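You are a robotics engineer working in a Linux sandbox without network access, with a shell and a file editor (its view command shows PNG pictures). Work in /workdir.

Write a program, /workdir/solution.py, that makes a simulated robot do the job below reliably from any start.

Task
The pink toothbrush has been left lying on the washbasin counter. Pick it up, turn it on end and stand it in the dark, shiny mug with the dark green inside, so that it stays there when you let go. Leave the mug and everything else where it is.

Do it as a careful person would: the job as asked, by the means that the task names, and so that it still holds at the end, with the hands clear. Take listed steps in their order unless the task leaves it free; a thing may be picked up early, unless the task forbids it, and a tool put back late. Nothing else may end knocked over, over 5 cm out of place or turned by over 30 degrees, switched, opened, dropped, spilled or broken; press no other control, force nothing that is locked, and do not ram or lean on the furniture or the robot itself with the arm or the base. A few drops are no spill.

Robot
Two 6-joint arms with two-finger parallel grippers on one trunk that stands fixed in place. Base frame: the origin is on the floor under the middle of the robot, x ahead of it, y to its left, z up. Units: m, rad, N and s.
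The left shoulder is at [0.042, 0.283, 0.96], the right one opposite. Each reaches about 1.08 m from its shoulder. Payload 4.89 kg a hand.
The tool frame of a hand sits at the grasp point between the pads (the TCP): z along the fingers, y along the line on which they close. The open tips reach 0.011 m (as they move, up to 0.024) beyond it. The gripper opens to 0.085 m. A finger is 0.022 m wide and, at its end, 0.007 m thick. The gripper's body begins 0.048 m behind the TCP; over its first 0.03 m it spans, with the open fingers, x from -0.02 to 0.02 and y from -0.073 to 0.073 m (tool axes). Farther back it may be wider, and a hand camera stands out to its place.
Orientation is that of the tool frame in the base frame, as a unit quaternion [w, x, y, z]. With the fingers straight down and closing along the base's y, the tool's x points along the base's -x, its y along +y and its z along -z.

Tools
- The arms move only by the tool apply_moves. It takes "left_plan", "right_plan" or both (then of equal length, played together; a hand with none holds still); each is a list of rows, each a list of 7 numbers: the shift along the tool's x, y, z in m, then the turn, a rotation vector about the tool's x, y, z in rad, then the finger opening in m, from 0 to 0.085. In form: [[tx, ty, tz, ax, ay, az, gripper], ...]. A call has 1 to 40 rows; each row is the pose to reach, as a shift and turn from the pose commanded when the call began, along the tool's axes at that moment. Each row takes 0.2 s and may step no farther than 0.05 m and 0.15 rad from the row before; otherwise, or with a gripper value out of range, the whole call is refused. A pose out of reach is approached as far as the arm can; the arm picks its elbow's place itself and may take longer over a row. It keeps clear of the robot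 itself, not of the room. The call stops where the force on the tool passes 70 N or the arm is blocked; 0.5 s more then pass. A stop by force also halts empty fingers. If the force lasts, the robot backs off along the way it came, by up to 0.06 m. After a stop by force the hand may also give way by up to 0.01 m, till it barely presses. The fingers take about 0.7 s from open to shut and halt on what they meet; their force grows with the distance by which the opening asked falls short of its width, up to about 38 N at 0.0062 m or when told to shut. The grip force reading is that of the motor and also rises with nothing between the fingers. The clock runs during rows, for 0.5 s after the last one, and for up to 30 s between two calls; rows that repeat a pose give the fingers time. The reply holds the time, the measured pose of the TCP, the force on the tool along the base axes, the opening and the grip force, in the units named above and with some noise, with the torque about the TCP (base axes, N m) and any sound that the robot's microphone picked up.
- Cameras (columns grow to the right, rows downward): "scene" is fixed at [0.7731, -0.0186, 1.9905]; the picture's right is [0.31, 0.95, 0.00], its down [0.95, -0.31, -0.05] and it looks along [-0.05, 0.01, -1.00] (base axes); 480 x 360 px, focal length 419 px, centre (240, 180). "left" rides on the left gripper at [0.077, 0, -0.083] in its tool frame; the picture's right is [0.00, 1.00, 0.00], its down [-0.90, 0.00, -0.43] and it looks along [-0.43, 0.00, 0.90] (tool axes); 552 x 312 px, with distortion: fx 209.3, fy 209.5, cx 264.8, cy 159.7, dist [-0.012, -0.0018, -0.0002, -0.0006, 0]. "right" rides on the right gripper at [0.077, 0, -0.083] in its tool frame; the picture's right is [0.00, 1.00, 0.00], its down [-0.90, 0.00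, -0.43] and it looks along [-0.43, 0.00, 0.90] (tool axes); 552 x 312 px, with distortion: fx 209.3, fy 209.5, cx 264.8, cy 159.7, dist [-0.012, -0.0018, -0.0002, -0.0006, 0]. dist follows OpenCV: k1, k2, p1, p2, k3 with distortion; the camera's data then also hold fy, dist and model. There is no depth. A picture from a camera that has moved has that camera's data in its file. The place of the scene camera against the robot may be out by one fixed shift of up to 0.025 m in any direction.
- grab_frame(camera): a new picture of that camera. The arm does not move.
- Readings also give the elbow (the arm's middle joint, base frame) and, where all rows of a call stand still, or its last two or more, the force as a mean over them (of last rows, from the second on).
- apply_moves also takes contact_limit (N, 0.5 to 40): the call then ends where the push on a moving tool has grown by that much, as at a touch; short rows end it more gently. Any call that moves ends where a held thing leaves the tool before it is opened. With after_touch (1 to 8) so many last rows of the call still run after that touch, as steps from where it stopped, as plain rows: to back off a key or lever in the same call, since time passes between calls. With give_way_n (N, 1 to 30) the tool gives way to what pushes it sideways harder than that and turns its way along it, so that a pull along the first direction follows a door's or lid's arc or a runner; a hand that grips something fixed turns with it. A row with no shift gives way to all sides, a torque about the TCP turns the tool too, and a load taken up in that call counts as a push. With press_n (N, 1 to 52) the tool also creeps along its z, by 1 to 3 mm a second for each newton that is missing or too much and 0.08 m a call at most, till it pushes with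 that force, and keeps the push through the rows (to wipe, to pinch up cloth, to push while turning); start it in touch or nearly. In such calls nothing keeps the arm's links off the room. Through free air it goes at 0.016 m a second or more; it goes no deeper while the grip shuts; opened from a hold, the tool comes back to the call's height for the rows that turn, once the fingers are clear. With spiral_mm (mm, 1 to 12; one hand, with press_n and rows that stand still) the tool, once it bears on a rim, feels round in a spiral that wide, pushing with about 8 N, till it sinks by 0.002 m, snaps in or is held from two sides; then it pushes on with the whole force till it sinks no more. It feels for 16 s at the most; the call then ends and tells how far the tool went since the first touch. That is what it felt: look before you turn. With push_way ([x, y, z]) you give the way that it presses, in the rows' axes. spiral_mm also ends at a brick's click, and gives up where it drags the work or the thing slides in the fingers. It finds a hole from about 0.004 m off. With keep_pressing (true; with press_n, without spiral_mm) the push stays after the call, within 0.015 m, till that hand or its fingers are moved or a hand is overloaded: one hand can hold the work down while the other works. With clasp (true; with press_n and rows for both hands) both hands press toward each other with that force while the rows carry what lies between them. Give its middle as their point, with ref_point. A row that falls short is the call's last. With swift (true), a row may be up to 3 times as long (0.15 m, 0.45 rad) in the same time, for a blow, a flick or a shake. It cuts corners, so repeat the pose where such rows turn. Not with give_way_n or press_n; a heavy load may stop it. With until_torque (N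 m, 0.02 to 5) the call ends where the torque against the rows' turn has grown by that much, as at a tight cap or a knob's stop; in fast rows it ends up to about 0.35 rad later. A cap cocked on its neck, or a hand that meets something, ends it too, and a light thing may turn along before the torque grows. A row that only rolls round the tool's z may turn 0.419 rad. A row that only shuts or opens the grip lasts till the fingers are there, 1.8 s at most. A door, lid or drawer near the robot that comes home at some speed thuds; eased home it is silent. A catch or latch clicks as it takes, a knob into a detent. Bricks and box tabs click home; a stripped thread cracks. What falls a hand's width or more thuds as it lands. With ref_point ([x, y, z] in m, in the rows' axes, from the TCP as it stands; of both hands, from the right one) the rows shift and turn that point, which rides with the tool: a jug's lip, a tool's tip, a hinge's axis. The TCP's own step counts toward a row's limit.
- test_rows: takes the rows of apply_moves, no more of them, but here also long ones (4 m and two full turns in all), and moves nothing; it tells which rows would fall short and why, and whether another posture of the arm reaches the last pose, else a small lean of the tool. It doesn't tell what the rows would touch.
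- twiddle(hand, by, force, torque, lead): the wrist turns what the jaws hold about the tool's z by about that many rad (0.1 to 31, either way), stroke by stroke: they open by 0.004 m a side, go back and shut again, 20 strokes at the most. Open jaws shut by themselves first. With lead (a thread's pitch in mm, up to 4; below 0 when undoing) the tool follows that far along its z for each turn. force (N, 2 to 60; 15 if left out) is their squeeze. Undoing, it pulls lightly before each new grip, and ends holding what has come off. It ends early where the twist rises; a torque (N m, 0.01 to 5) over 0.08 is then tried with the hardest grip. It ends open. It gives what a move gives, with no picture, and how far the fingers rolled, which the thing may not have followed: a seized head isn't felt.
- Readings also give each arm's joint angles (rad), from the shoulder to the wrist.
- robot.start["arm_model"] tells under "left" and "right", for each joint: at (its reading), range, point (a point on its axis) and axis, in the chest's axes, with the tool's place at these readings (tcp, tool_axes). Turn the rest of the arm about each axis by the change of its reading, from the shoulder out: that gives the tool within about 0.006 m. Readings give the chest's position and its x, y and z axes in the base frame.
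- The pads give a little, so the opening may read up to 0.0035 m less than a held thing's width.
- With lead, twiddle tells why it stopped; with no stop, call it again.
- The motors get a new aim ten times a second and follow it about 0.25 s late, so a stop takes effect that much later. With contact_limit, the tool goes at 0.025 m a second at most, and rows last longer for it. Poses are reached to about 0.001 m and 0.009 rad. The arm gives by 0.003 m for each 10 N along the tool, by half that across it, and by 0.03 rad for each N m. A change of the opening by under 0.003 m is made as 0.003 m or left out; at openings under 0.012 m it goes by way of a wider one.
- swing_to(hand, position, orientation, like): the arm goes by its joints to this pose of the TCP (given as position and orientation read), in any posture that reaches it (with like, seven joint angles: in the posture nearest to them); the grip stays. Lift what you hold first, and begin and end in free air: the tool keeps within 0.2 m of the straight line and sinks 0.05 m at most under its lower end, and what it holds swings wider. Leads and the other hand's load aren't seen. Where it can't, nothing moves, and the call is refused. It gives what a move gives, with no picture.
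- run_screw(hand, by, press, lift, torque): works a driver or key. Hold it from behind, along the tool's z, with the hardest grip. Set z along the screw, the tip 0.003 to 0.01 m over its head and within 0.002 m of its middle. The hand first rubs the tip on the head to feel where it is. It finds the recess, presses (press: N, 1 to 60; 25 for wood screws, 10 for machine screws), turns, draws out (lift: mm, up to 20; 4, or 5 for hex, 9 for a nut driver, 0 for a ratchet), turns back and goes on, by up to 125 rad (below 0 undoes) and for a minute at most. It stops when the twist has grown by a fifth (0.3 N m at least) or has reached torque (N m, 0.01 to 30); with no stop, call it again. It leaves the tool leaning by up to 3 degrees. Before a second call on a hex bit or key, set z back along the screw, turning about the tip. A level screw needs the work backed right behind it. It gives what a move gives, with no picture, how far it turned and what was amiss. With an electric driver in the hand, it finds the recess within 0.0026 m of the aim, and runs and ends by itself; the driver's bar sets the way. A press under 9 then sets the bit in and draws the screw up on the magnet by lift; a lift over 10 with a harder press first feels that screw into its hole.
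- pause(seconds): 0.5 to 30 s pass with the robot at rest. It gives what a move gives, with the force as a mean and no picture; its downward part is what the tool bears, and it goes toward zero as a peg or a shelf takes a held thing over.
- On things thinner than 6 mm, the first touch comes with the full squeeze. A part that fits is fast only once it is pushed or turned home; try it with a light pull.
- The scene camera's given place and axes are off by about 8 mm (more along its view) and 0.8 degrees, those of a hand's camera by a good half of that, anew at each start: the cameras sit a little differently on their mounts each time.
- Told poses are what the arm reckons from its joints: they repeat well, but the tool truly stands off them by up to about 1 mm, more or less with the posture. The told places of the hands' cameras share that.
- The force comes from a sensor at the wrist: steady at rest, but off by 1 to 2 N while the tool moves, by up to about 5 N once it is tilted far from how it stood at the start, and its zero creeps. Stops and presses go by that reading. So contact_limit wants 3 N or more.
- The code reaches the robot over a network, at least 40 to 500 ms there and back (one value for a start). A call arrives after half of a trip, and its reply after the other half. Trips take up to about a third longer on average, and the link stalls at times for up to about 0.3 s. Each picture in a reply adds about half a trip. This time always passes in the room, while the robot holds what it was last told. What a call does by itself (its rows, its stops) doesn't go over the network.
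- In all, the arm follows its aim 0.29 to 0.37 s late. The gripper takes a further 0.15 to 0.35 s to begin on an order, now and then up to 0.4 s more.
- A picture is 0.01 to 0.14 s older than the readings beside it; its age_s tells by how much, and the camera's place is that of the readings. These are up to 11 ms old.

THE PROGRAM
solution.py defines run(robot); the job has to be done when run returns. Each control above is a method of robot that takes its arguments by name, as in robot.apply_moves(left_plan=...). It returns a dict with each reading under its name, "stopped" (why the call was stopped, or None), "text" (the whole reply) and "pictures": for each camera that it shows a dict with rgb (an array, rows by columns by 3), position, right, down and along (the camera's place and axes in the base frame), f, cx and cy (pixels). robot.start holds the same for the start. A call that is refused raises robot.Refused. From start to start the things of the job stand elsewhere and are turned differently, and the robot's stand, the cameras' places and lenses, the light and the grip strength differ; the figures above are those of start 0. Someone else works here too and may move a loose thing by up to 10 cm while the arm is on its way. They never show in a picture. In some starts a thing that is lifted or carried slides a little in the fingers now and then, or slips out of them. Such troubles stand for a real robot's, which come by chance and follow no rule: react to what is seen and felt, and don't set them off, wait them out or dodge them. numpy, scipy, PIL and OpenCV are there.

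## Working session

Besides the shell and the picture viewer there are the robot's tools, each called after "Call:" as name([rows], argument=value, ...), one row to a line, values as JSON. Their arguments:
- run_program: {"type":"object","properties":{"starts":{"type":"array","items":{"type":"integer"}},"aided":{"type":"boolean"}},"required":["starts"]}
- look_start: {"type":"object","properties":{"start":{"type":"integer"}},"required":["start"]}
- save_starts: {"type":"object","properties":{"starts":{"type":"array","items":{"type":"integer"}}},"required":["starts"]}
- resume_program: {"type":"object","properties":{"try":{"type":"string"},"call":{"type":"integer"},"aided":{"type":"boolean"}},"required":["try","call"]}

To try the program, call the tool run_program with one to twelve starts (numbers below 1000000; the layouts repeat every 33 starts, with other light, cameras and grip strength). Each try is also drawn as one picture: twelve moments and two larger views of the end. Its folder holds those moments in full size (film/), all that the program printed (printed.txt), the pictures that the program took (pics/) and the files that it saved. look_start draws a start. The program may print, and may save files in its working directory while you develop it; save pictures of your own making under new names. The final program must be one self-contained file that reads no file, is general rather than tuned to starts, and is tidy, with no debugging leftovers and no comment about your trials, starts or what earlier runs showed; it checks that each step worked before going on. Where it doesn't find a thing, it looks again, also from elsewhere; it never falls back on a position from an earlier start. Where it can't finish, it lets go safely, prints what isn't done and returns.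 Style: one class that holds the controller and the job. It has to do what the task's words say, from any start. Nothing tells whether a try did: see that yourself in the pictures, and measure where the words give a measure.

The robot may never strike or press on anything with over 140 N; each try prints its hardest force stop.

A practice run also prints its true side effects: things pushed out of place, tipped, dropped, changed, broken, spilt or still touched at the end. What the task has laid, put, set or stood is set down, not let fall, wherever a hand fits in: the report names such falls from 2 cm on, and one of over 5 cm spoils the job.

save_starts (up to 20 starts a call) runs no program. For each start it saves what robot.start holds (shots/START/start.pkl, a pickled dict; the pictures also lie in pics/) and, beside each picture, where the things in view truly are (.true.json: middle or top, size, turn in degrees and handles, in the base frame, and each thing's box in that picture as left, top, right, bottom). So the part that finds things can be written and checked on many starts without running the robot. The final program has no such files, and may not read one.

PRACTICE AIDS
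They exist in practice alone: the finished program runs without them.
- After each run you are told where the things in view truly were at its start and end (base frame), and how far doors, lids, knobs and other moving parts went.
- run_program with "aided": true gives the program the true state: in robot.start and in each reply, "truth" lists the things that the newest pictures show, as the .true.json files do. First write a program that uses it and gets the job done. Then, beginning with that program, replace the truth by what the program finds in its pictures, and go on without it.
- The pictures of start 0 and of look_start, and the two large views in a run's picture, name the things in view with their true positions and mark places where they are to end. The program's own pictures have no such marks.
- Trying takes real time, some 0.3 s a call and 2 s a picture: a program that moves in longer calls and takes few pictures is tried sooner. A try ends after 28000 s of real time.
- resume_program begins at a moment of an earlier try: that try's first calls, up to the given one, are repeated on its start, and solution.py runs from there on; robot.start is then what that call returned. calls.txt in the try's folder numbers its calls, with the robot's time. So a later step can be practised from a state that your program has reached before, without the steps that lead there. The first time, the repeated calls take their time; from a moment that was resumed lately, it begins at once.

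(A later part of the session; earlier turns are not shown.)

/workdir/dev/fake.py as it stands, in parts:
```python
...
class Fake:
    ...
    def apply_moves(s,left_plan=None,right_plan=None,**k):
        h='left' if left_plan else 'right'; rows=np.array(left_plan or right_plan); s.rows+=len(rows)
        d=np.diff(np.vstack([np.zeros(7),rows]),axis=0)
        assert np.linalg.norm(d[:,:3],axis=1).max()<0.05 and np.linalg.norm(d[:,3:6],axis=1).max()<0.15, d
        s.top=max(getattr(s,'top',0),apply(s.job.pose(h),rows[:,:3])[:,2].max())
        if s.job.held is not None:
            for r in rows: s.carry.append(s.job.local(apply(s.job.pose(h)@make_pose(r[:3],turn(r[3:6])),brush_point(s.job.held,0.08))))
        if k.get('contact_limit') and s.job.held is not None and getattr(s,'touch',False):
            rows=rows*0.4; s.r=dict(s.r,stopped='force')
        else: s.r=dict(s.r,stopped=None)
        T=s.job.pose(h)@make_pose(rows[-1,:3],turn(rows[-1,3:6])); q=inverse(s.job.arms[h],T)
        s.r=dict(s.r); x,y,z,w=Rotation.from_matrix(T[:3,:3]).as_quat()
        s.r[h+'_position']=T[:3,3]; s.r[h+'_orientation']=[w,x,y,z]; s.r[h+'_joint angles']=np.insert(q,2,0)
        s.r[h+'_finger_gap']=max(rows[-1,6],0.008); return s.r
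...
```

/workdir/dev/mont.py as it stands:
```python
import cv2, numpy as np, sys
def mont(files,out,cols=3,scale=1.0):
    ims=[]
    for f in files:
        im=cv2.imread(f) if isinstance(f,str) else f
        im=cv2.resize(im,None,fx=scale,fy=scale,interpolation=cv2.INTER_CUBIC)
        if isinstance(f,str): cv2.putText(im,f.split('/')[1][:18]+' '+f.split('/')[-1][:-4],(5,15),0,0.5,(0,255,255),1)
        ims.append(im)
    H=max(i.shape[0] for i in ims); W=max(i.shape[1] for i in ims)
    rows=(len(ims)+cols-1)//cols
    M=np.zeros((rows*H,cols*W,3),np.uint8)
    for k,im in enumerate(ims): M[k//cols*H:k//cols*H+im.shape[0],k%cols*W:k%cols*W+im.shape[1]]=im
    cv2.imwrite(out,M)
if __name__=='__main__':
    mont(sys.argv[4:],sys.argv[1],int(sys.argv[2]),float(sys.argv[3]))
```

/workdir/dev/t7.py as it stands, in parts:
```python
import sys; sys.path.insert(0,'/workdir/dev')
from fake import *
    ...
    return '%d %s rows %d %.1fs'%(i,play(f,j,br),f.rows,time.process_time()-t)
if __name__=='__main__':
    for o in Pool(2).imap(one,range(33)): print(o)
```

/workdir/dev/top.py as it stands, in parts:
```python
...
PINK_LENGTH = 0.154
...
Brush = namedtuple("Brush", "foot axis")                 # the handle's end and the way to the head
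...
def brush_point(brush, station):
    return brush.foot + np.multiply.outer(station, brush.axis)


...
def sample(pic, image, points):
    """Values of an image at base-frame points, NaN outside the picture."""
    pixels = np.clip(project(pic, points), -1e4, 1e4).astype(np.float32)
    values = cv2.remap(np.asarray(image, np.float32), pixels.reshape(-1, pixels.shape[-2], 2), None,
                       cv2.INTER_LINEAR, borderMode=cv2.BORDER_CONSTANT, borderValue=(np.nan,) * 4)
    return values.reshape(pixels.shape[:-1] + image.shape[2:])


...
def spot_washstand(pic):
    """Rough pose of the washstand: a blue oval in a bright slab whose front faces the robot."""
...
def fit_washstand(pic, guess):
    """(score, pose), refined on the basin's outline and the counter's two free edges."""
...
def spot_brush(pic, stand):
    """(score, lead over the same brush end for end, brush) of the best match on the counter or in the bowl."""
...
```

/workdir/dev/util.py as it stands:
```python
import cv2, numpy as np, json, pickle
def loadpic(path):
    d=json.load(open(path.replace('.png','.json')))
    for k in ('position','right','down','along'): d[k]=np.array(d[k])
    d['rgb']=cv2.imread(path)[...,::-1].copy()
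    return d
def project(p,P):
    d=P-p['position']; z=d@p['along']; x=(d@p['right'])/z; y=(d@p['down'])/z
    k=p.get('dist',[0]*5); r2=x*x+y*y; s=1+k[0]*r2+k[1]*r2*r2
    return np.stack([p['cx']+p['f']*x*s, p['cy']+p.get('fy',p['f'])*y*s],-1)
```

```bash
cd /workdir && python3 dev/mont.py /tmp/m.png 2 1.3 $(for s in 9 25 5 16; do ls runs/009_start$s/pics/*left.png | tail -1; done); for s in 9 25; do echo == $s; grep -v '^send\|^mug\|^hand stand\|^rough' runs/009_start$s/log.txt | sed 's/np.float64//g; s/array//g' | cut -c1-190; done
```

```text
== 9
brush 1.1797 0.2169 Brush(foot=([ 0.4948, -0.2243,  0.8493]), axis=([0.438, 0.899, 0.   ]))
grip left Grip(station=0.128, pitch=(0.6108652381980153), roll=0.0, skew=(0.0), camera_side=1)
close 1.1563 0.1844 0.0085 Brush(foot=([ 0.4944, -0.2206,  0.842 ]), axis=([0.4456, 0.8953, 0.    ]))
touch at 0.0024
rows [ 30 261] [ 31.2737 256.3978]
rows [ 30 260] [ 31.213  256.4424]
DROP 0.4508 [-0.0737 -0.1727  0.9386]
SETBACK the brush has slipped out of the fingers
brush 0.9548 0.1753 Brush(foot=([ 0.8499, -0.0029,  0.7231]), axis=([-0.7429, -0.6694,  0.    ]))
sighting 0.9885 0.2153 Brush(foot=([0.8523, 0.0008, 0.7301]), axis=([-0.7512, -0.6601,  0.    ])) [ 0.6859 -0.0707  0.9496]
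sighting 0.9831 0.2133 Brush(foot=([ 0.8502, -0.0032,  0.725 ]), axis=([-0.7543, -0.6566,  0.    ])) [0.7598 0.0443 0.9505]
crossed Brush(foot=([0.8482, 0.0006, 0.737 ]), axis=([-0.745 , -0.6662, -0.0327]))
grip left Grip(station=0.08, pitch=(0.5235987755982988), roll=(0.0), skew=0.0, camera_side=1)
close 0.9302 0.0955 0.0045 Brush(foot=([ 0.8451, -0.0025,  0.7372]), axis=([-0.7435, -0.6679, -0.0343]))
rows [ 90 312] [ 88.3831 312.    ]
rows [ 91 312] [ 88.3929 312.    ]
SETBACK the brush has slipped out of the fingers
brush 0.9985 0.0717 Brush(foot=([ 0.7359, -0.1135,  0.7151]), axis=([0.8184, 0.5746, 0.    ]))
sighting 1.0611 0.0841 Brush(foot=([ 0.7374, -0.1085,  0.7258]), axis=([0.8218, 0.5697, 0.    ])) [ 0.6743 -0.0835  0.9872]
sighting 0.9854 0.0734 Brush(foot=([ 0.7335, -0.1109,  0.7246]), axis=([0.8291, 0.5592, 0.    ])) [0.7651 0.0532 0.9874]
crossed Brush(foot=([ 0.7333, -0.1086,  0.7314]), axis=([0.8232, 0.5677, 0.0115]))
grip right Grip(station=0.08, pitch=(-0.2617993877991494), roll=(-0.17453292519943295), skew=0.0, camera_side=1)
close 0.9933 0.0642 0.0079 Brush(foot=([ 0.7261, -0.1118,  0.7313]), axis=([0.8234, 0.5673, 0.0124]))
rows [ 48 245] [ 26.6512 248.8296]
REFIT Brush(foot=([ 0.0872,  0.    , -0.0006]), axis=([-0.9659,  0.    ,  0.2588])) Brush(foot=([ 0.0805,  0.    , -0.0044]), axis=([-0.9469,  0.    ,  0.3215]))
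rows [ 48 245] [ 26.6411 248.8159]
REFIT Brush(foot=([ 0.0872,  0.    , -0.0006]), axis=([-0.9659,  0.    ,  0.2588])) Brush(foot=([ 0.0805,  0.    , -0.0044]), axis=([-0.9469,  0.    ,  0.3215]))
SETBACK the brush has slipped out of the fingers
brush 0.9677 0.1116 Brush(foot=([ 0.8322, -0.0047,  0.7196]), axis=([-0.6213, -0.7836,  0.    ]))
sighting 0.9868 0.1778 Brush(foot=([ 0.8359, -0.0009,  0.7246]), axis=([-0.6286, -0.7778,  0.    ])) [ 0.6782 -0.0794  0.9463]
sighting 0.9918 0.198 Brush(foot=([ 0.8304, -0.0038,  0.7263]), axis=([-0.6229, -0.7823,  0.    ])) [0.7524 0.0332 0.9471]
crossed Brush(foot=([ 0.8309, -0.0011,  0.7326]), axis=([-0.6305, -0.776 ,  0.0174]))
grip left Grip(station=0.08, pitch=(0.5235987755982988), roll=(0.0), skew=0.0, camera_side=1)
close 0.9538 0.1645 0.0034 Brush(foot=([ 0.8287, -0.0036,  0.7326]), axis=([-0.6271, -0.7787,  0.0181]))
rows [ 87 312] [ 88.4154 312.    ]
rows [ 87 312] [ 88.3962 312.    ]
rows [ 87 312] [ 88.3983 312.    ]
rows [ 88 312] [ 88.3946 312.    ]
brush 0.9752 0.0452 Brush(foot=([ 0.6059, -0.2237,  0.8491]), axis=([-0.9976,  0.0689,  0.    ]))
grip left Grip(station=0.128, pitch=(0.6108652381980153), roll=0.0, skew=(0.0), camera_side=1)
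close 0.9596 0.1252 0.0076 Brush(foot=([ 0.6047, -0.2227,  0.842 ]), axis=([-0.9971,  0.076 ,  0.    ]))
touch at 0.0026
rows [ 29 261] [ 31.2083 256.4374]
rows [ 23 261] [ 31.2409 256.416 ]
rows [ 36 260] [ 31.2135 256.4199]
confirm mug scene 0.6128 [1.0168 0.2361 0.937 ] [0.0081 0.0026 0.    ]
rows [ 36 260] [ 31.2061 256.4295]
confirm mug left 0.8475 [1.0069 0.2377 0.937 ] [-0.0018  0.0041  0.    ]
foot at [1.0157 0.233  0.0355]
standing 0.6805 [0.     0.0023 0.    ] 0.9806
== 25
brush 1.0497 0.0874 Brush(foot=([ 0.5928, -0.279 ,  0.8505]), axis=([-0.4234,  0.9059,  0.    ]))
grip left Grip(station=0.128, pitch=(0.6108652381980153), roll=0.0, skew=(0.0), camera_side=1)
close 1.1513 0.1971 0.0046 Brush(foot=([ 0.5935, -0.2826,  0.842 ]), axis=([-0.4207,  0.9072,  0.    ]))
touch at 0.0017
rows [ 31 263] [ 31.2381 256.3849]
rows [ 31 264] [ 31.2174 256.4129]
DROP 1.4596 [-0.0472  0.0946  1.0561]
SETBACK the brush has slipped out of the fingers
brush 0.9163 0.0524 Brush(foot=([ 0.8969, -0.0506,  0.7037]), axis=([-0.7616, -0.648 ,  0.    ]))
sighting 0.9052 0.0563 Brush(foot=([ 0.8965, -0.0524,  0.7349]), axis=([-0.7774, -0.629 ,  0.    ])) [ 0.7517 -0.2512  0.9511]
sighting 0.9149 0.1176 Brush(foot=([ 0.8961, -0.0432,  0.725 ]), axis=([-0.7644, -0.6447,  0.    ])) [ 0.7178 -0.0591  0.9773]
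crossed Brush(foot=([ 0.8994, -0.0443,  0.7228]), axis=([-0.7734, -0.6339, -0.0016]))
grip left Grip(station=0.11, pitch=(0.2617993877991494), roll=(0.17453292519943295), skew=0.0, camera_side=1)
close 0.8574 0.0661 0.0041 Brush(foot=([ 0.8955, -0.0456,  0.7228]), axis=([-0.7641, -0.645 , -0.0016]))
rows [ 12 287] [ 20.2042 276.3411]
rows [ 13 286] [ 20.1812 276.3541]
rows [ 11 285] [ 20.2084 276.3679]
rows [ 11 286] [ 20.2092 276.365 ]
brush 0.9764 0.0122 Brush(foot=([ 0.4814, -0.2419,  0.8478]), axis=([ 0.9961, -0.0886,  0.    ]))
grip left Grip(station=0.08, pitch=(0.0), roll=(0.0), skew=0.0, camera_side=1)
close 0.9831 0.0416 0.1602 Brush(foot=([ 0.6395, -0.2566,  0.842 ]), axis=([-0.9956,  0.0934,  0.    ]))
grip left Grip(station=0.128, pitch=(0.6108652381980153), roll=0.0, skew=(0.0), camera_side=1)
close 0.9015 0.047 0.0022 Brush(foot=([ 0.6382, -0.2548,  0.842 ]), axis=([-0.9959,  0.09  ,  0.    ]))
touch at 0.0018
rows [ 29 266] [ 31.245  256.4204]
rows [ 26 265] [ 31.2419 256.4195]
rows [ 32 266] [ 31.1975 256.4267]
confirm mug scene 0.6388 [1.0419 0.2037 0.937 ] [-0.0039 -0.0002  0.    ]
rows [ 32 267] [ 31.207  256.3995]
confirm mug left 0.8365 [1.0437 0.202  0.937 ] [-0.0022 -0.0019  0.    ]
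foot at [1.0522 0.2035 0.0333]
standing 0.5808 [-0.0006 -0.0038  0.    ] 0.9981
```

View /tmp/m.png

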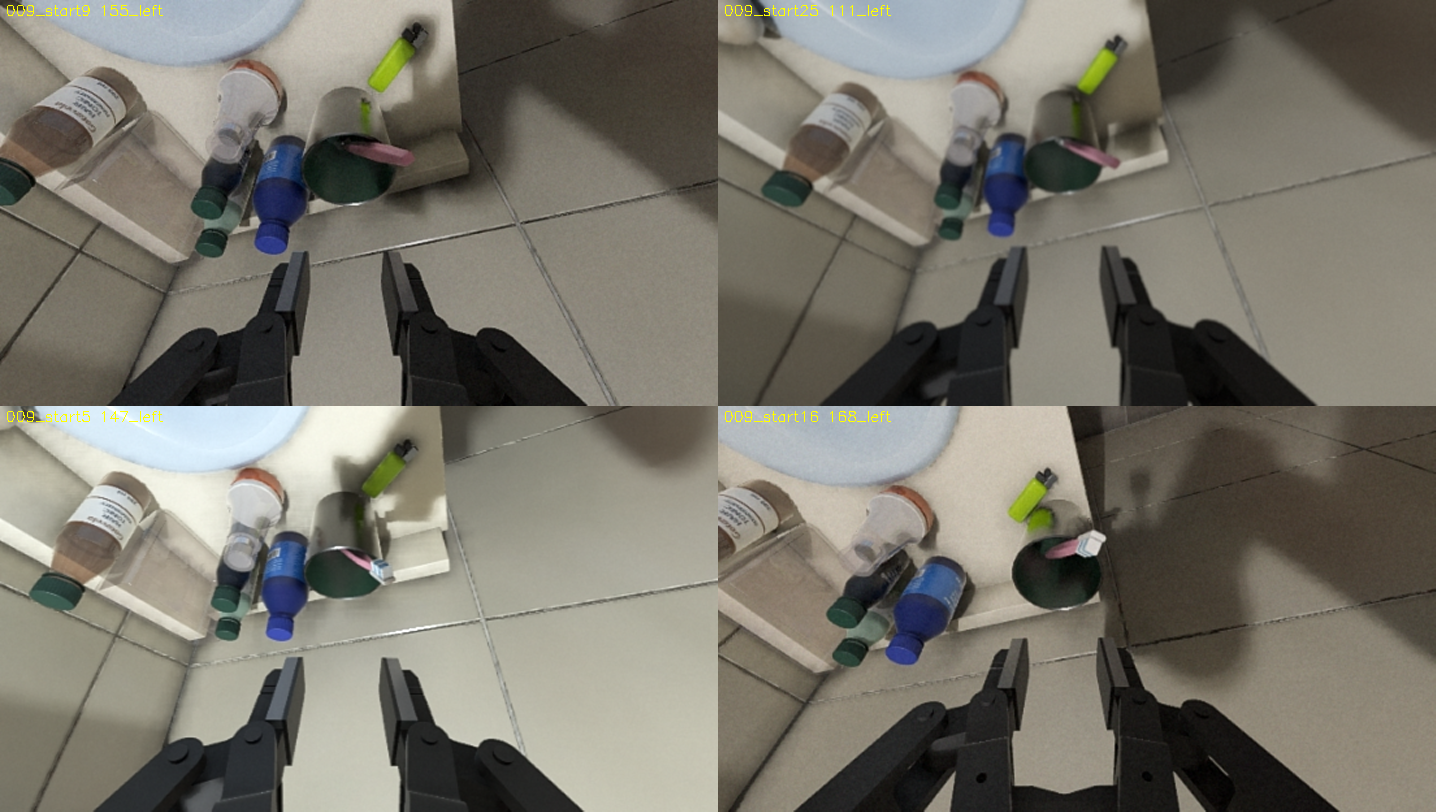

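```bash
cd /workdir && for s in 9 25; do echo == $s; ls runs/009_start$s/pics | grep png | sed 's/.png//' | tr '\n' ' '; echo; done; grep -v '^mug\|^hand stand\|^rough\|^sighting' runs/009_start9/log.txt | sed 's/np.float64//g; s/array//g; s/the force on the tool changed.*tool got/TOUCH/' | cut -c1-200 | sed -n '22,75p'
```

```text
== 9
000_left 000_right 000_scene 001_scene 002_scene 006_left 007_left 008_left 011_left 018_left 020_left 029_left 030_scene 032_left 033_left 034_left 037_left 039_left 042_left 048_left 050_left 056_left 057_scene 059_left 060_left 061_left 064_left 066_left 073_right 080_right 082_right 088_right 089_scene 094_left 095_left 096_left 099_left 101_left 104_left 110_left 112_left 114_left 116_left 121_left 122_scene 125_left 126_left 127_left 131_left 138_left 140_left 144_left 145_scene 147_left 149_left 155_left 
== 25
000_left 000_right 000_scene 001_scene 002_scene 006_left 007_left 008_left 012_left 020_left 022_left 034_left 036_left 037_left 039_left 045_right 047_right 054_left 061_left 063_left 066_left 068_left 073_left 074_scene 078_left 079_left 080_left 082_left 086_left 093_left 096_left 100_left 101_scene 103_left 105_left 111_left 
send left 2 {} None [ 0.6582 -0.1046  0.9844] err [0. 0. 0.] gap 0.0338 F [-2.8, 0.1, 0.5] 35.5
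send left 13 {} None [0.7254 0.0337 1.1795] err [ 0.0007  0.0005 -0.0009] gap 0.0338 F [-0.1, -0.6, 0.3] 39.1
brush 0.9548 0.1753 Brush(foot=([ 0.8499, -0.0029,  0.7231]), axis=([-0.7429, -0.6694,  0.    ]))
send left 11 {} None [ 0.7722 -0.0594  0.877 ] err [ 0.     -0.0007 -0.0005] gap 0.0338 F [-0.4, 0.3, 0.5] 43.4
send left 14 {} None [ 0.7849 -0.0382  0.8776] err [-0.0003  0.0006  0.0001] gap 0.0338 F [-0.5, -0.7, 0.4] 48.0
crossed Brush(foot=([0.8482, 0.0006, 0.737 ]), axis=([-0.745 , -0.6662, -0.0327]))
grip left Grip(station=0.08, pitch=(0.5235987755982988), roll=(0.0), skew=0.0, camera_side=1)
send left 19 {} None [ 0.7591 -0.0794  0.8168] err [0.0004 0.     0.0007] gap 0.0338 F [0.3, 1.1, 0.5] 55.0
close 0.9302 0.0955 0.0045 Brush(foot=([ 0.8451, -0.0025,  0.7372]), axis=([-0.7435, -0.6679, -0.0343]))
send left 3 {} None [ 0.7717 -0.0686  0.7811] err [-0.0001 -0.0002 -0.0001] gap 0.0338 F [0.0, 0.3, 0.6] 57.2
send left 5 {'contact_limit': 4} None [ 0.7827 -0.0586  0.7683] err [-0.0002 -0.0002 -0.0003] gap 0.0338 F [-0.4, 0.8, 0.3] 58.8
send left 11 {'contact_limit': 4} None [ 0.7839 -0.0582  0.7488] err [ 0.0005 -0.0003  0.0002] gap 0.0338 F [-0.2, 0.5, 0.9] 61.7
send left 3 {} None [ 0.7839 -0.0582  0.7489] err [0.     0.     0.0001] gap 0.0137 F [-0.2, 0.2, 1.1] 63.5
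rows [ 90 312] [ 88.3831 312.    ]
send left 4 {} None [ 0.7841 -0.058   0.7782] err [ 0.0002  0.0002 -0.0007] gap 0.0137 F [0.0, 1.0, -0.2] 65.1
rows [ 91 312] [ 88.3929 312.    ]
send left 15 {} stopped in row 5 (left hand): the held thing left the tool; the commanded pose is now the measured one [ 0.7127 -0.1131  0.9189] err [0.1964 0.1026 0.0246] gap 0.0 F [0.1, 1.2, 0.2] 67
SETBACK the brush has slipped out of the fingers
send left 3 {} None [ 0.7129 -0.1131  0.9189] err [0. 0. 0.] gap 0.0338 F [-0.1, 1.1, 0.5] 70.5
send left 2 {} None [ 0.7129 -0.1131  0.9189] err [0. 0. 0.] gap 0.0338 F [-0.1, 1.0, 0.3] 71.5
send left 19 {} None [0.7252 0.0339 1.1805] err [0.0002 0.     0.0001] gap 0.0338 F [-0.3, -0.4, 0.4] 76.3
brush 0.9985 0.0717 Brush(foot=([ 0.7359, -0.1135,  0.7151]), axis=([0.8184, 0.5746, 0.    ]))
send left 10 {} None [ 0.7606 -0.0724  0.9143] err [-0.0015 -0.0002 -0.0005] gap 0.0338 F [-0.4, 0.2, 0.6] 80.3
send left 14 {} None [ 0.7903 -0.0295  0.9151] err [0.0002 0.0001 0.0003] gap 0.0338 F [-0.9, -0.3, 0.4] 84.8
crossed Brush(foot=([ 0.7333, -0.1086,  0.7314]), axis=([0.8232, 0.5677, 0.0115]))
grip right Grip(station=0.08, pitch=(-0.2617993877991494), roll=(-0.17453292519943295), skew=0.0, camera_side=1)
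send left 13 {} None [0.5408 0.2941 1.1069] err [0.0024 0.0007 0.0015] gap 0.0338 F [-0.5, -0.4, 0.5] 89.9
send left 13 {} None [0.306  0.5916 1.2809] err [ 0.0003 -0.0006  0.0009] gap 0.0338 F [0.5, -0.6, 0.3] 93.1
send right 13 {} None [ 0.551  -0.3146  1.0411] err [-0.0003  0.0002  0.0001] gap 0.0335 F [-0.3, -0.8, 0.8] 96.4
send right 13 {} None [ 0.7788 -0.0589  0.8202] err [ 0.0006 -0.0001 -0.0002] gap 0.0335 F [0.8, -0.9, 0.6] 99.7
close 0.9933 0.0642 0.0079 Brush(foot=([ 0.7261, -0.1118,  0.7313]), axis=([0.8234, 0.5673, 0.0124]))
send right 3 {} None [ 0.7843 -0.0617  0.7824] err [ 0.0003 -0.0003  0.0008] gap 0.0335 F [0.9, -0.8, 1.4] 101.9
send right 5 {'contact_limit': 4} None [ 0.7918 -0.0591  0.7652] err [-0.0001  0.0002 -0.0007] gap 0.0335 F [0.3, 0.0, 0.8] 103.5
send right 11 {'contact_limit': 4} None [ 0.794  -0.0616  0.7463] err [-0.0001  0.0005  0.0001] gap 0.0335 F [0.5, -0.6, 0.7] 106.4
send right 3 {} None [ 0.794  -0.0616  0.7462] err [ 0.      0.     -0.0001] gap 0.014 F [0.6, -0.3, 0.2] 108.0
rows [ 48 245] [ 26.6512 248.8296]
REFIT Brush(foot=([ 0.0872,  0.    , -0.0006]), axis=([-0.9659,  0.    ,  0.2588])) Brush(foot=([ 0.0805,  0.    , -0.0044]), axis=([-0.9469,  0.    ,  0.3215]))
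send right 4 {} None [ 0.7942 -0.0615  0.777 ] err [0.0002 0.0001 0.0008] gap 0.014 F [0.9, -0.3, 0.2] 109.6
rows [ 48 245] [ 26.6411 248.8159]
REFIT Brush(foot=([ 0.0872,  0.    , -0.0006]), axis=([-0.9659,  0.    ,  0.2588])) Brush(foot=([ 0.0805,  0.    , -0.0044]), axis=([-0.9469,  0.    ,  0.3215]))
send right 21 {} stopped in row 4 (right hand): the held thing left the tool; the commanded pose is now the measured one [ 0.7588 -0.1007  0.8382] err [ 0.211   0.1487 -0.0555] gap 0.0 F [0.9, -0.3, 0
SETBACK the brush has slipped out of the fingers
send right 3 {} None [ 0.7587 -0.1006  0.8383] err [0. 0. 0.] gap 0.0338 F [0.2, -0.4, 0.3] 114.5
send right 2 {} None [ 0.7587 -0.1006  0.8383] err [0. 0. 0.] gap 0.0338 F [0.1, -0.3, 0.6] 115.5
send right 12 {} None [ 0.5229 -0.3578  1.0685] err [ 0.0005 -0.0009 -0.0004] gap 0.0338 F [-0.3, 0.0, 0.7] 118.9
send right 12 {} None [ 0.3067 -0.5917  1.2812] err [0.001  0.0003 0.0012] gap 0.0338 F [-0.6, -0.6, 0.4] 122.0
send left 22 {} None [0.7243 0.0336 1.1804] err [-0.0006 -0.0002  0.    ] gap 0.0338 F [-0.1, 0.2, 0.6] 127.2
brush 0.9677 0.1116 Brush(foot=([ 0.8322, -0.0047,  0.7196]), axis=([-0.6213, -0.7836,  0.    ]))
send left 11 {} None [ 0.7646 -0.069   0.8734] err [ 0.0004  0.0003 -0.0006] gap 0.0338 F [-0.4, -0.1, 1.0] 131.4
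send left 14 {} None [ 0.7768 -0.0497  0.8745] err [-0.0007 -0.      0.0005] gap 0.0338 F [-0.8, -0.3, 0.4] 135.8
crossed Brush(foot=([ 0.8309, -0.0011,  0.7326]), axis=([-0.6305, -0.776 ,  0.0174]))
grip left Grip(station=0.08, pitch=(0.5235987755982988), roll=(0.0), skew=0.0, camera_side=1)
send left 18 {} None [ 0.758  -0.0911  0.8173] err [ 0.0002  0.     -0.0003] gap 0.0338 F [0.6, 1.3, 0.8] 142.1
close 0.9538 0.1645 0.0034 Brush(foot=([ 0.8287, -0.0036,  0.7326]), axis=([-0.6271, -0.7787,  0.0181]))
```

```bash
cd /workdir && python3 dev/mont.py /tmp/m.png 2 1.3 runs/009_start9/pics/{127_left,131_left,140_left,104_left}.png runs/009_start25/pics/{082_left,086_left,093_left,054_left}.png
```

```text
(no output)
```

View /tmp/m.png

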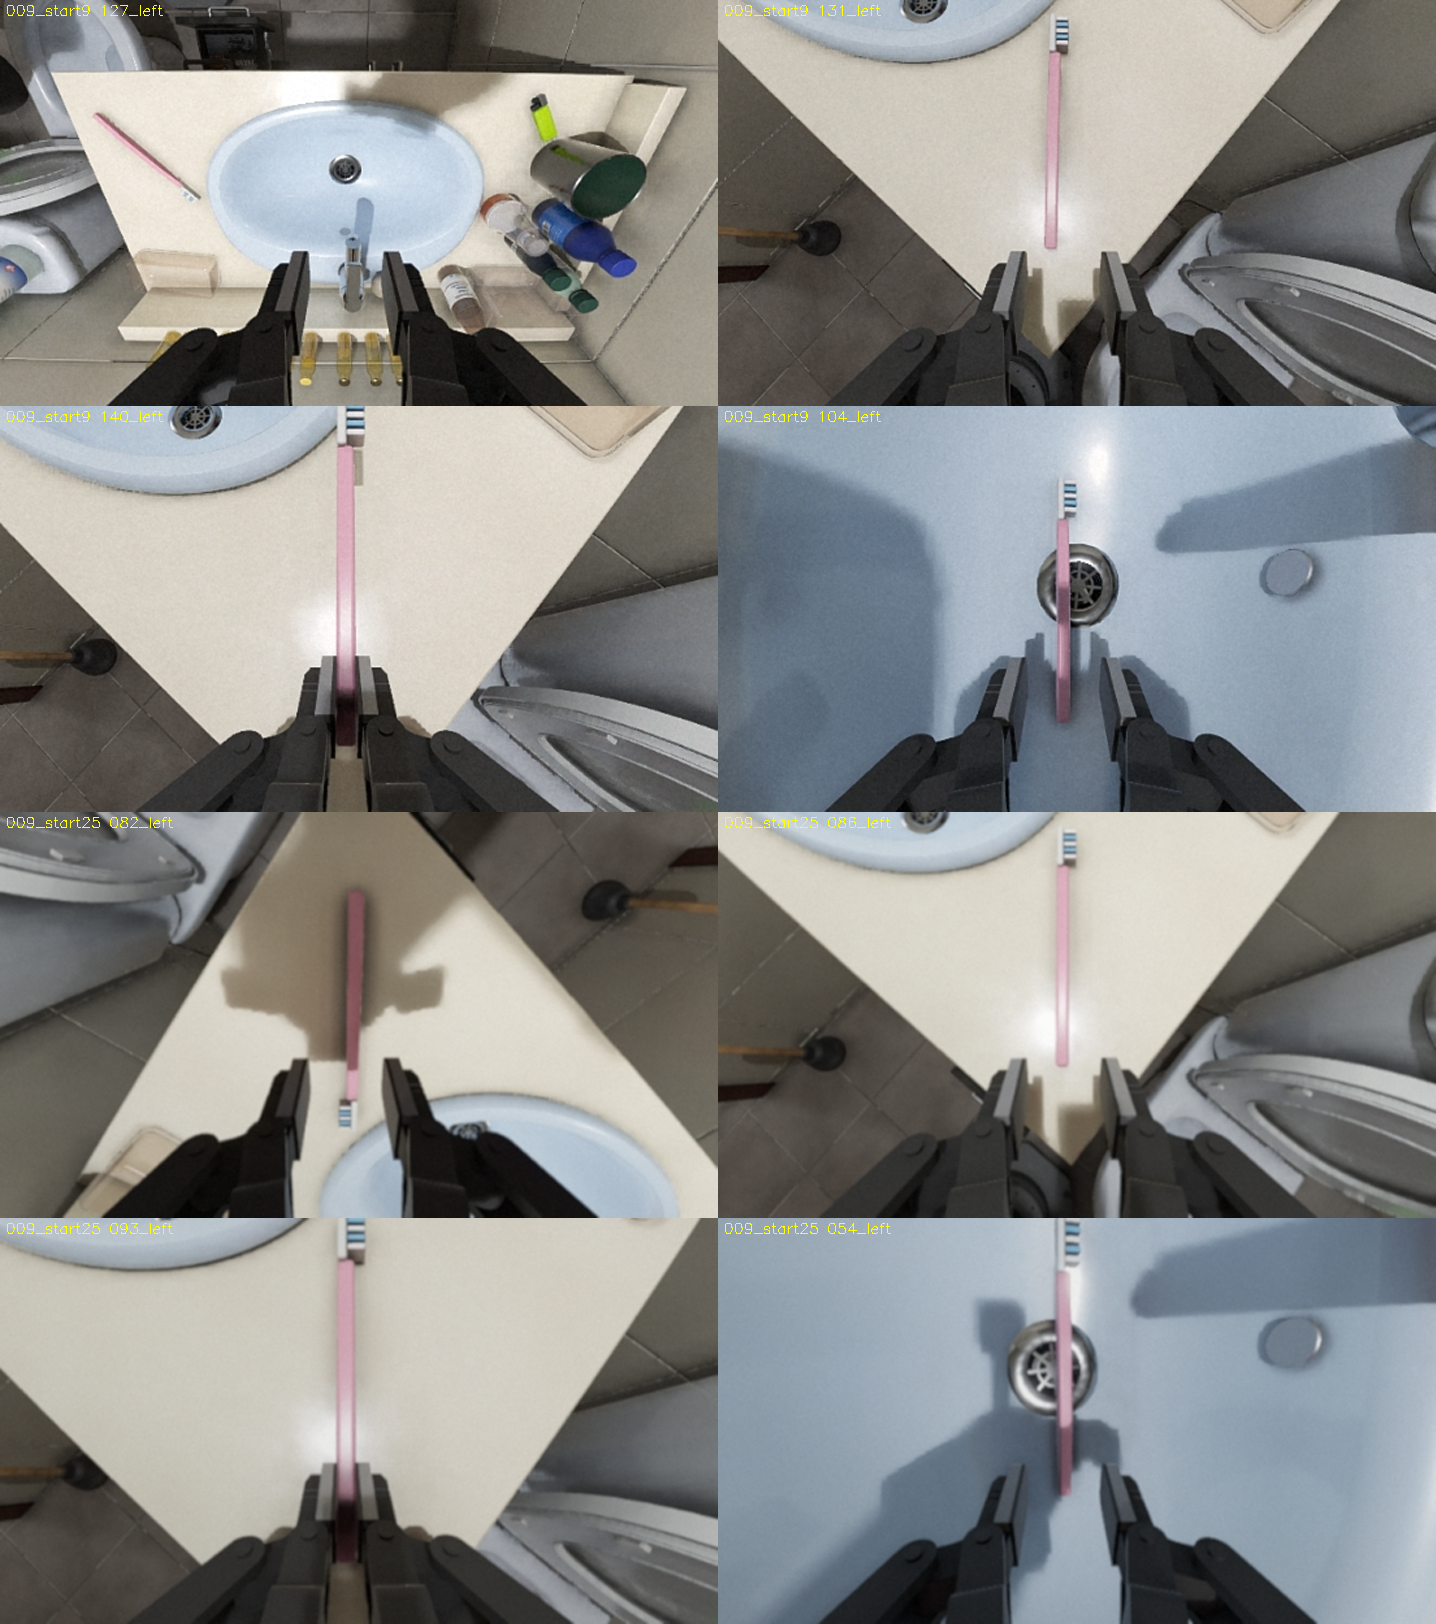

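```bash
cd /workdir && cat > dev/t16.py <<'E'
import sys,glob,re,os; sys.path.insert(0,'/workdir/dev')
from fake import *
from util import loadpic
from multiprocessing import Pool
def one(run):
    out=[]; pics=sorted(glob.glob(run+'/pics/*.png'))
    sc=loadpic(run+'/pics/000_scene.png'); st=fit_washstand(sc,spot_washstand(sc))[1]
    hs=[p for p in pics if 'scene' not in p and '/000_' not in p]
    st=fit_washstand(loadpic(hs[0]),st)[1]; last=None
    for p in hs:
        pic=loadpic(p)
        if last is not None and np.linalg.norm(pic['position']-last)<0.003: continue
        last=pic['position']
        s,l,b=spot_brush(pic,st)
        if s>0.7 and np.linalg.norm(brush_point(b,0.08)-pic['position'])>0.135: out.append((p,st,b,s,l))
    return out
if __name__=='__main__':
    runs=sorted(glob.glob('runs/009*')+glob.glob('runs/008*')+glob.glob('runs/006*'))
    D=sum(Pool(2).map(one,runs),[]); pickle.dump(D,open('dev/dirdata.pkl','wb')); print(len(D))
E
OMP_NUM_THREADS=1 python3 dev/t16.py
cat > dev/t17.py <<'E'
import sys; sys.path.insert(0,'/workdir/dev')
from fake import *
from util import loadpic
D=pickle.load(open('dev/dirdata.pkl','rb'))
def strip(p,b):
    pic=loadpic(p); s=np.arange(-0.045,0.2,0.001); o=np.arange(-0.02,0.02,0.001)
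    m=brush_point(b,s); ac=np.cross(b.axis,m-pic['position']); ac/=np.linalg.norm(ac,axis=1,keepdims=True)
    return np.nan_to_num(sample(pic,pic['rgb'],m+o[:,None,None]*ac)).astype(np.uint8)
def sheet(idx,name,cols=6):
    T=[]
    for i in idx:
        im=np.pad(strip(D[i][0],D[i][2])[...,::-1],((0,2),(0,3),(0,0))).copy(); cv2.putText(im,str(i),(100,11),0,0.42,(0,0,255),1); T.append(im)
    while len(T)%cols: T.append(T[0]*0)
    cv2.imwrite(name,np.vstack([np.hstack(T[i:i+cols]) for i in range(0,len(T),cols)]))
if __name__=='__main__': sheet(range(len(D)),'/tmp/m.png')
E
python3 dev/t17.py
```

```text
226
```

View /tmp/m.png

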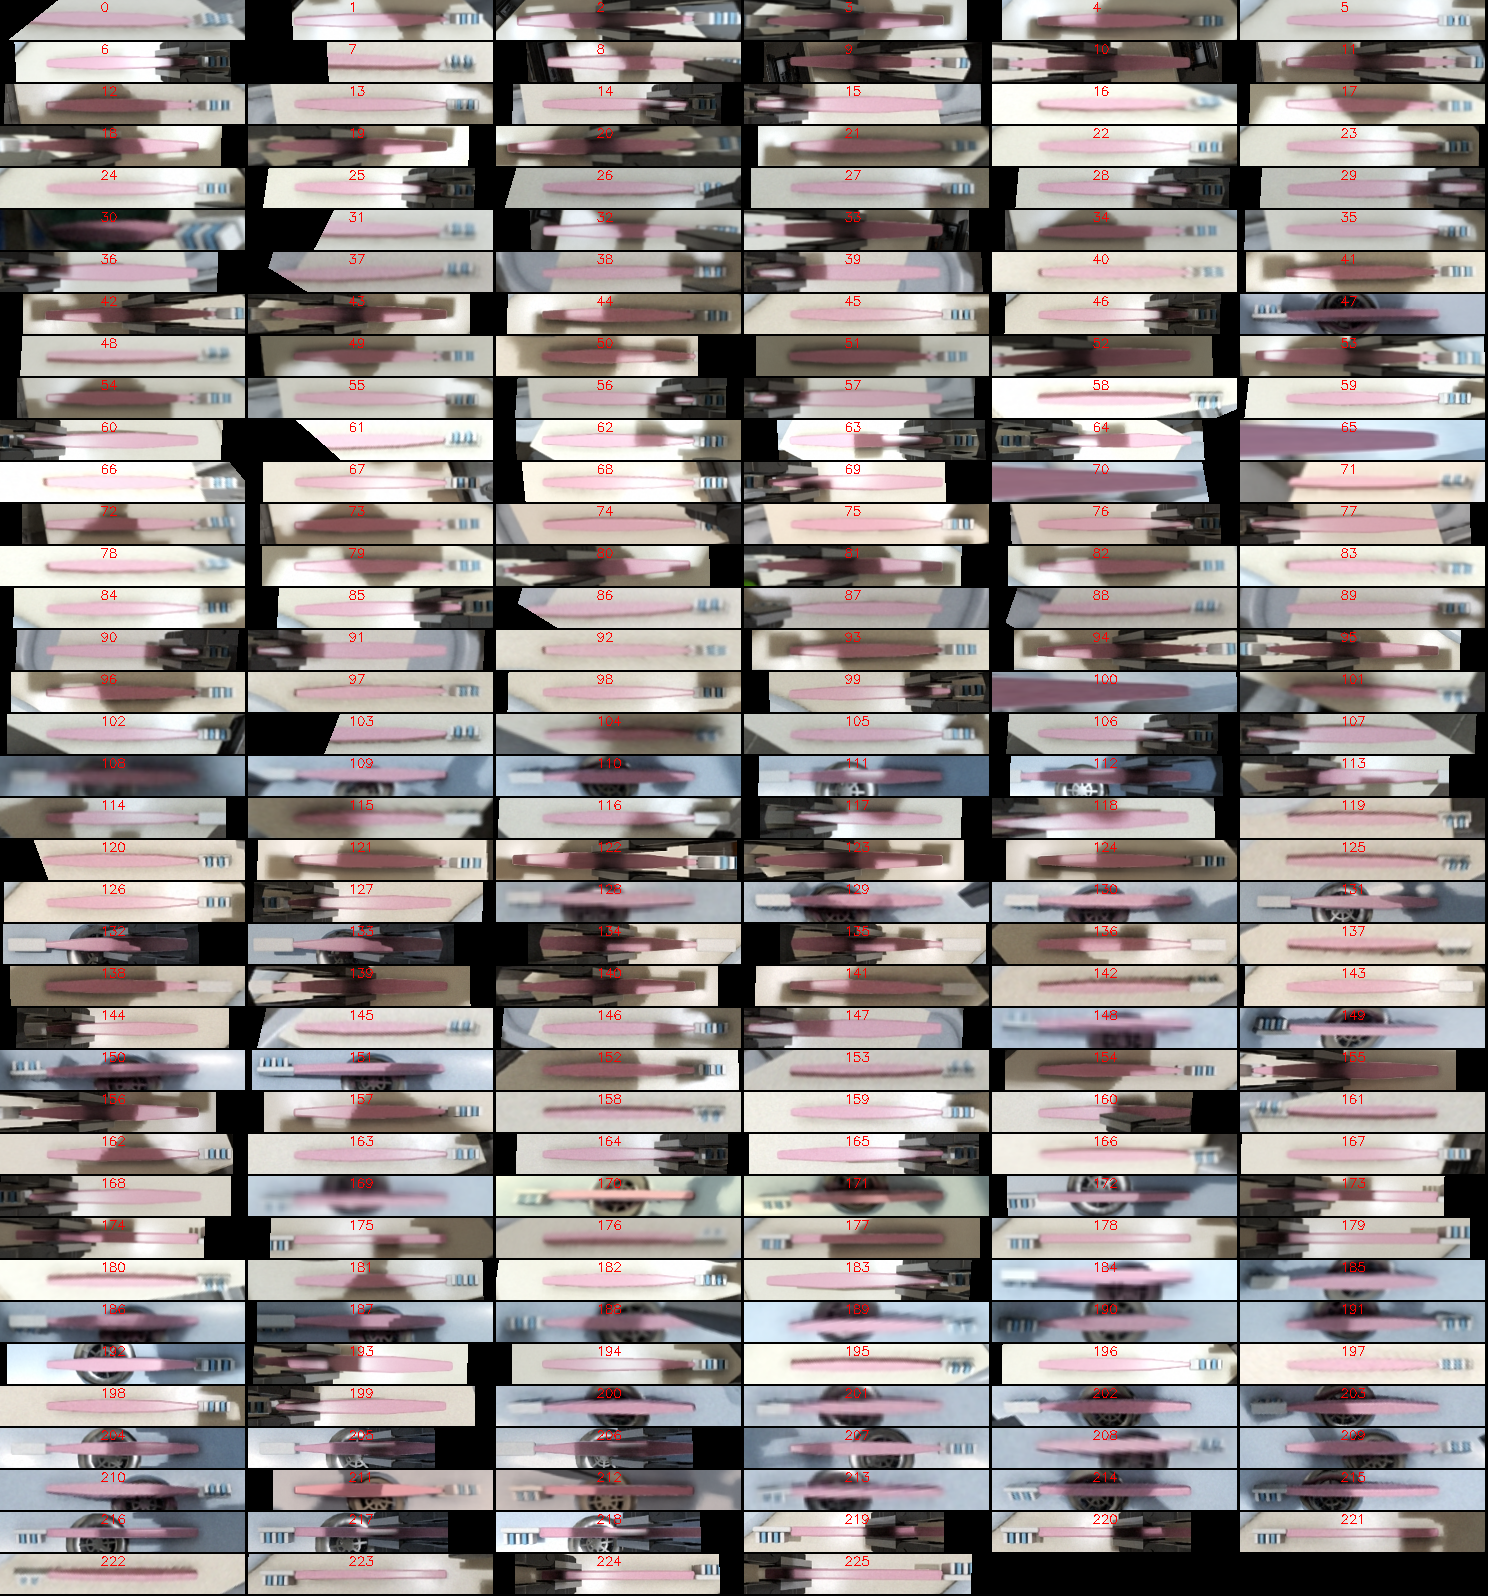

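```bash
cd /workdir && cat > dev/t18.py <<'E'
import sys; sys.path.insert(0,'/workdir/dev')
from t17 import *
held=[2,3,6,9,10,11,14,15,18,19,20,23,25,28,29,30,33,36,39,42,43,46,52,53,56,57,60,63,64,65,69,70,76,77,80,81,85,90,91,94,95,99,100,106,107,112,113,117,118,122,123,127,132,133,134,135,139,140,144,147,155,156,160,164,165,168,173,174,179,183,193,199,205,206,217,218,219,220,224,225]
wrong=[47,87,108,109,110,111,128,129,130,131,148,149,150,151,161,169,170,171,172,175,177,178,184,185,186,187,188,190,191,200,201,202,203,204,212,213,214,215,216,221,222,223]
keep=[i for i in range(len(D)) if i not in held]
for i in wrong:
    p,st,b,s,l=D[i]; D[i]=(p,st,Brush(brush_point(b,PINK_LENGTH),-b.axis),s,l)
if __name__=='__main__': sheet(keep,'/tmp/m.png')
E
python3 dev/t18.py
```

```text
(no output)
```

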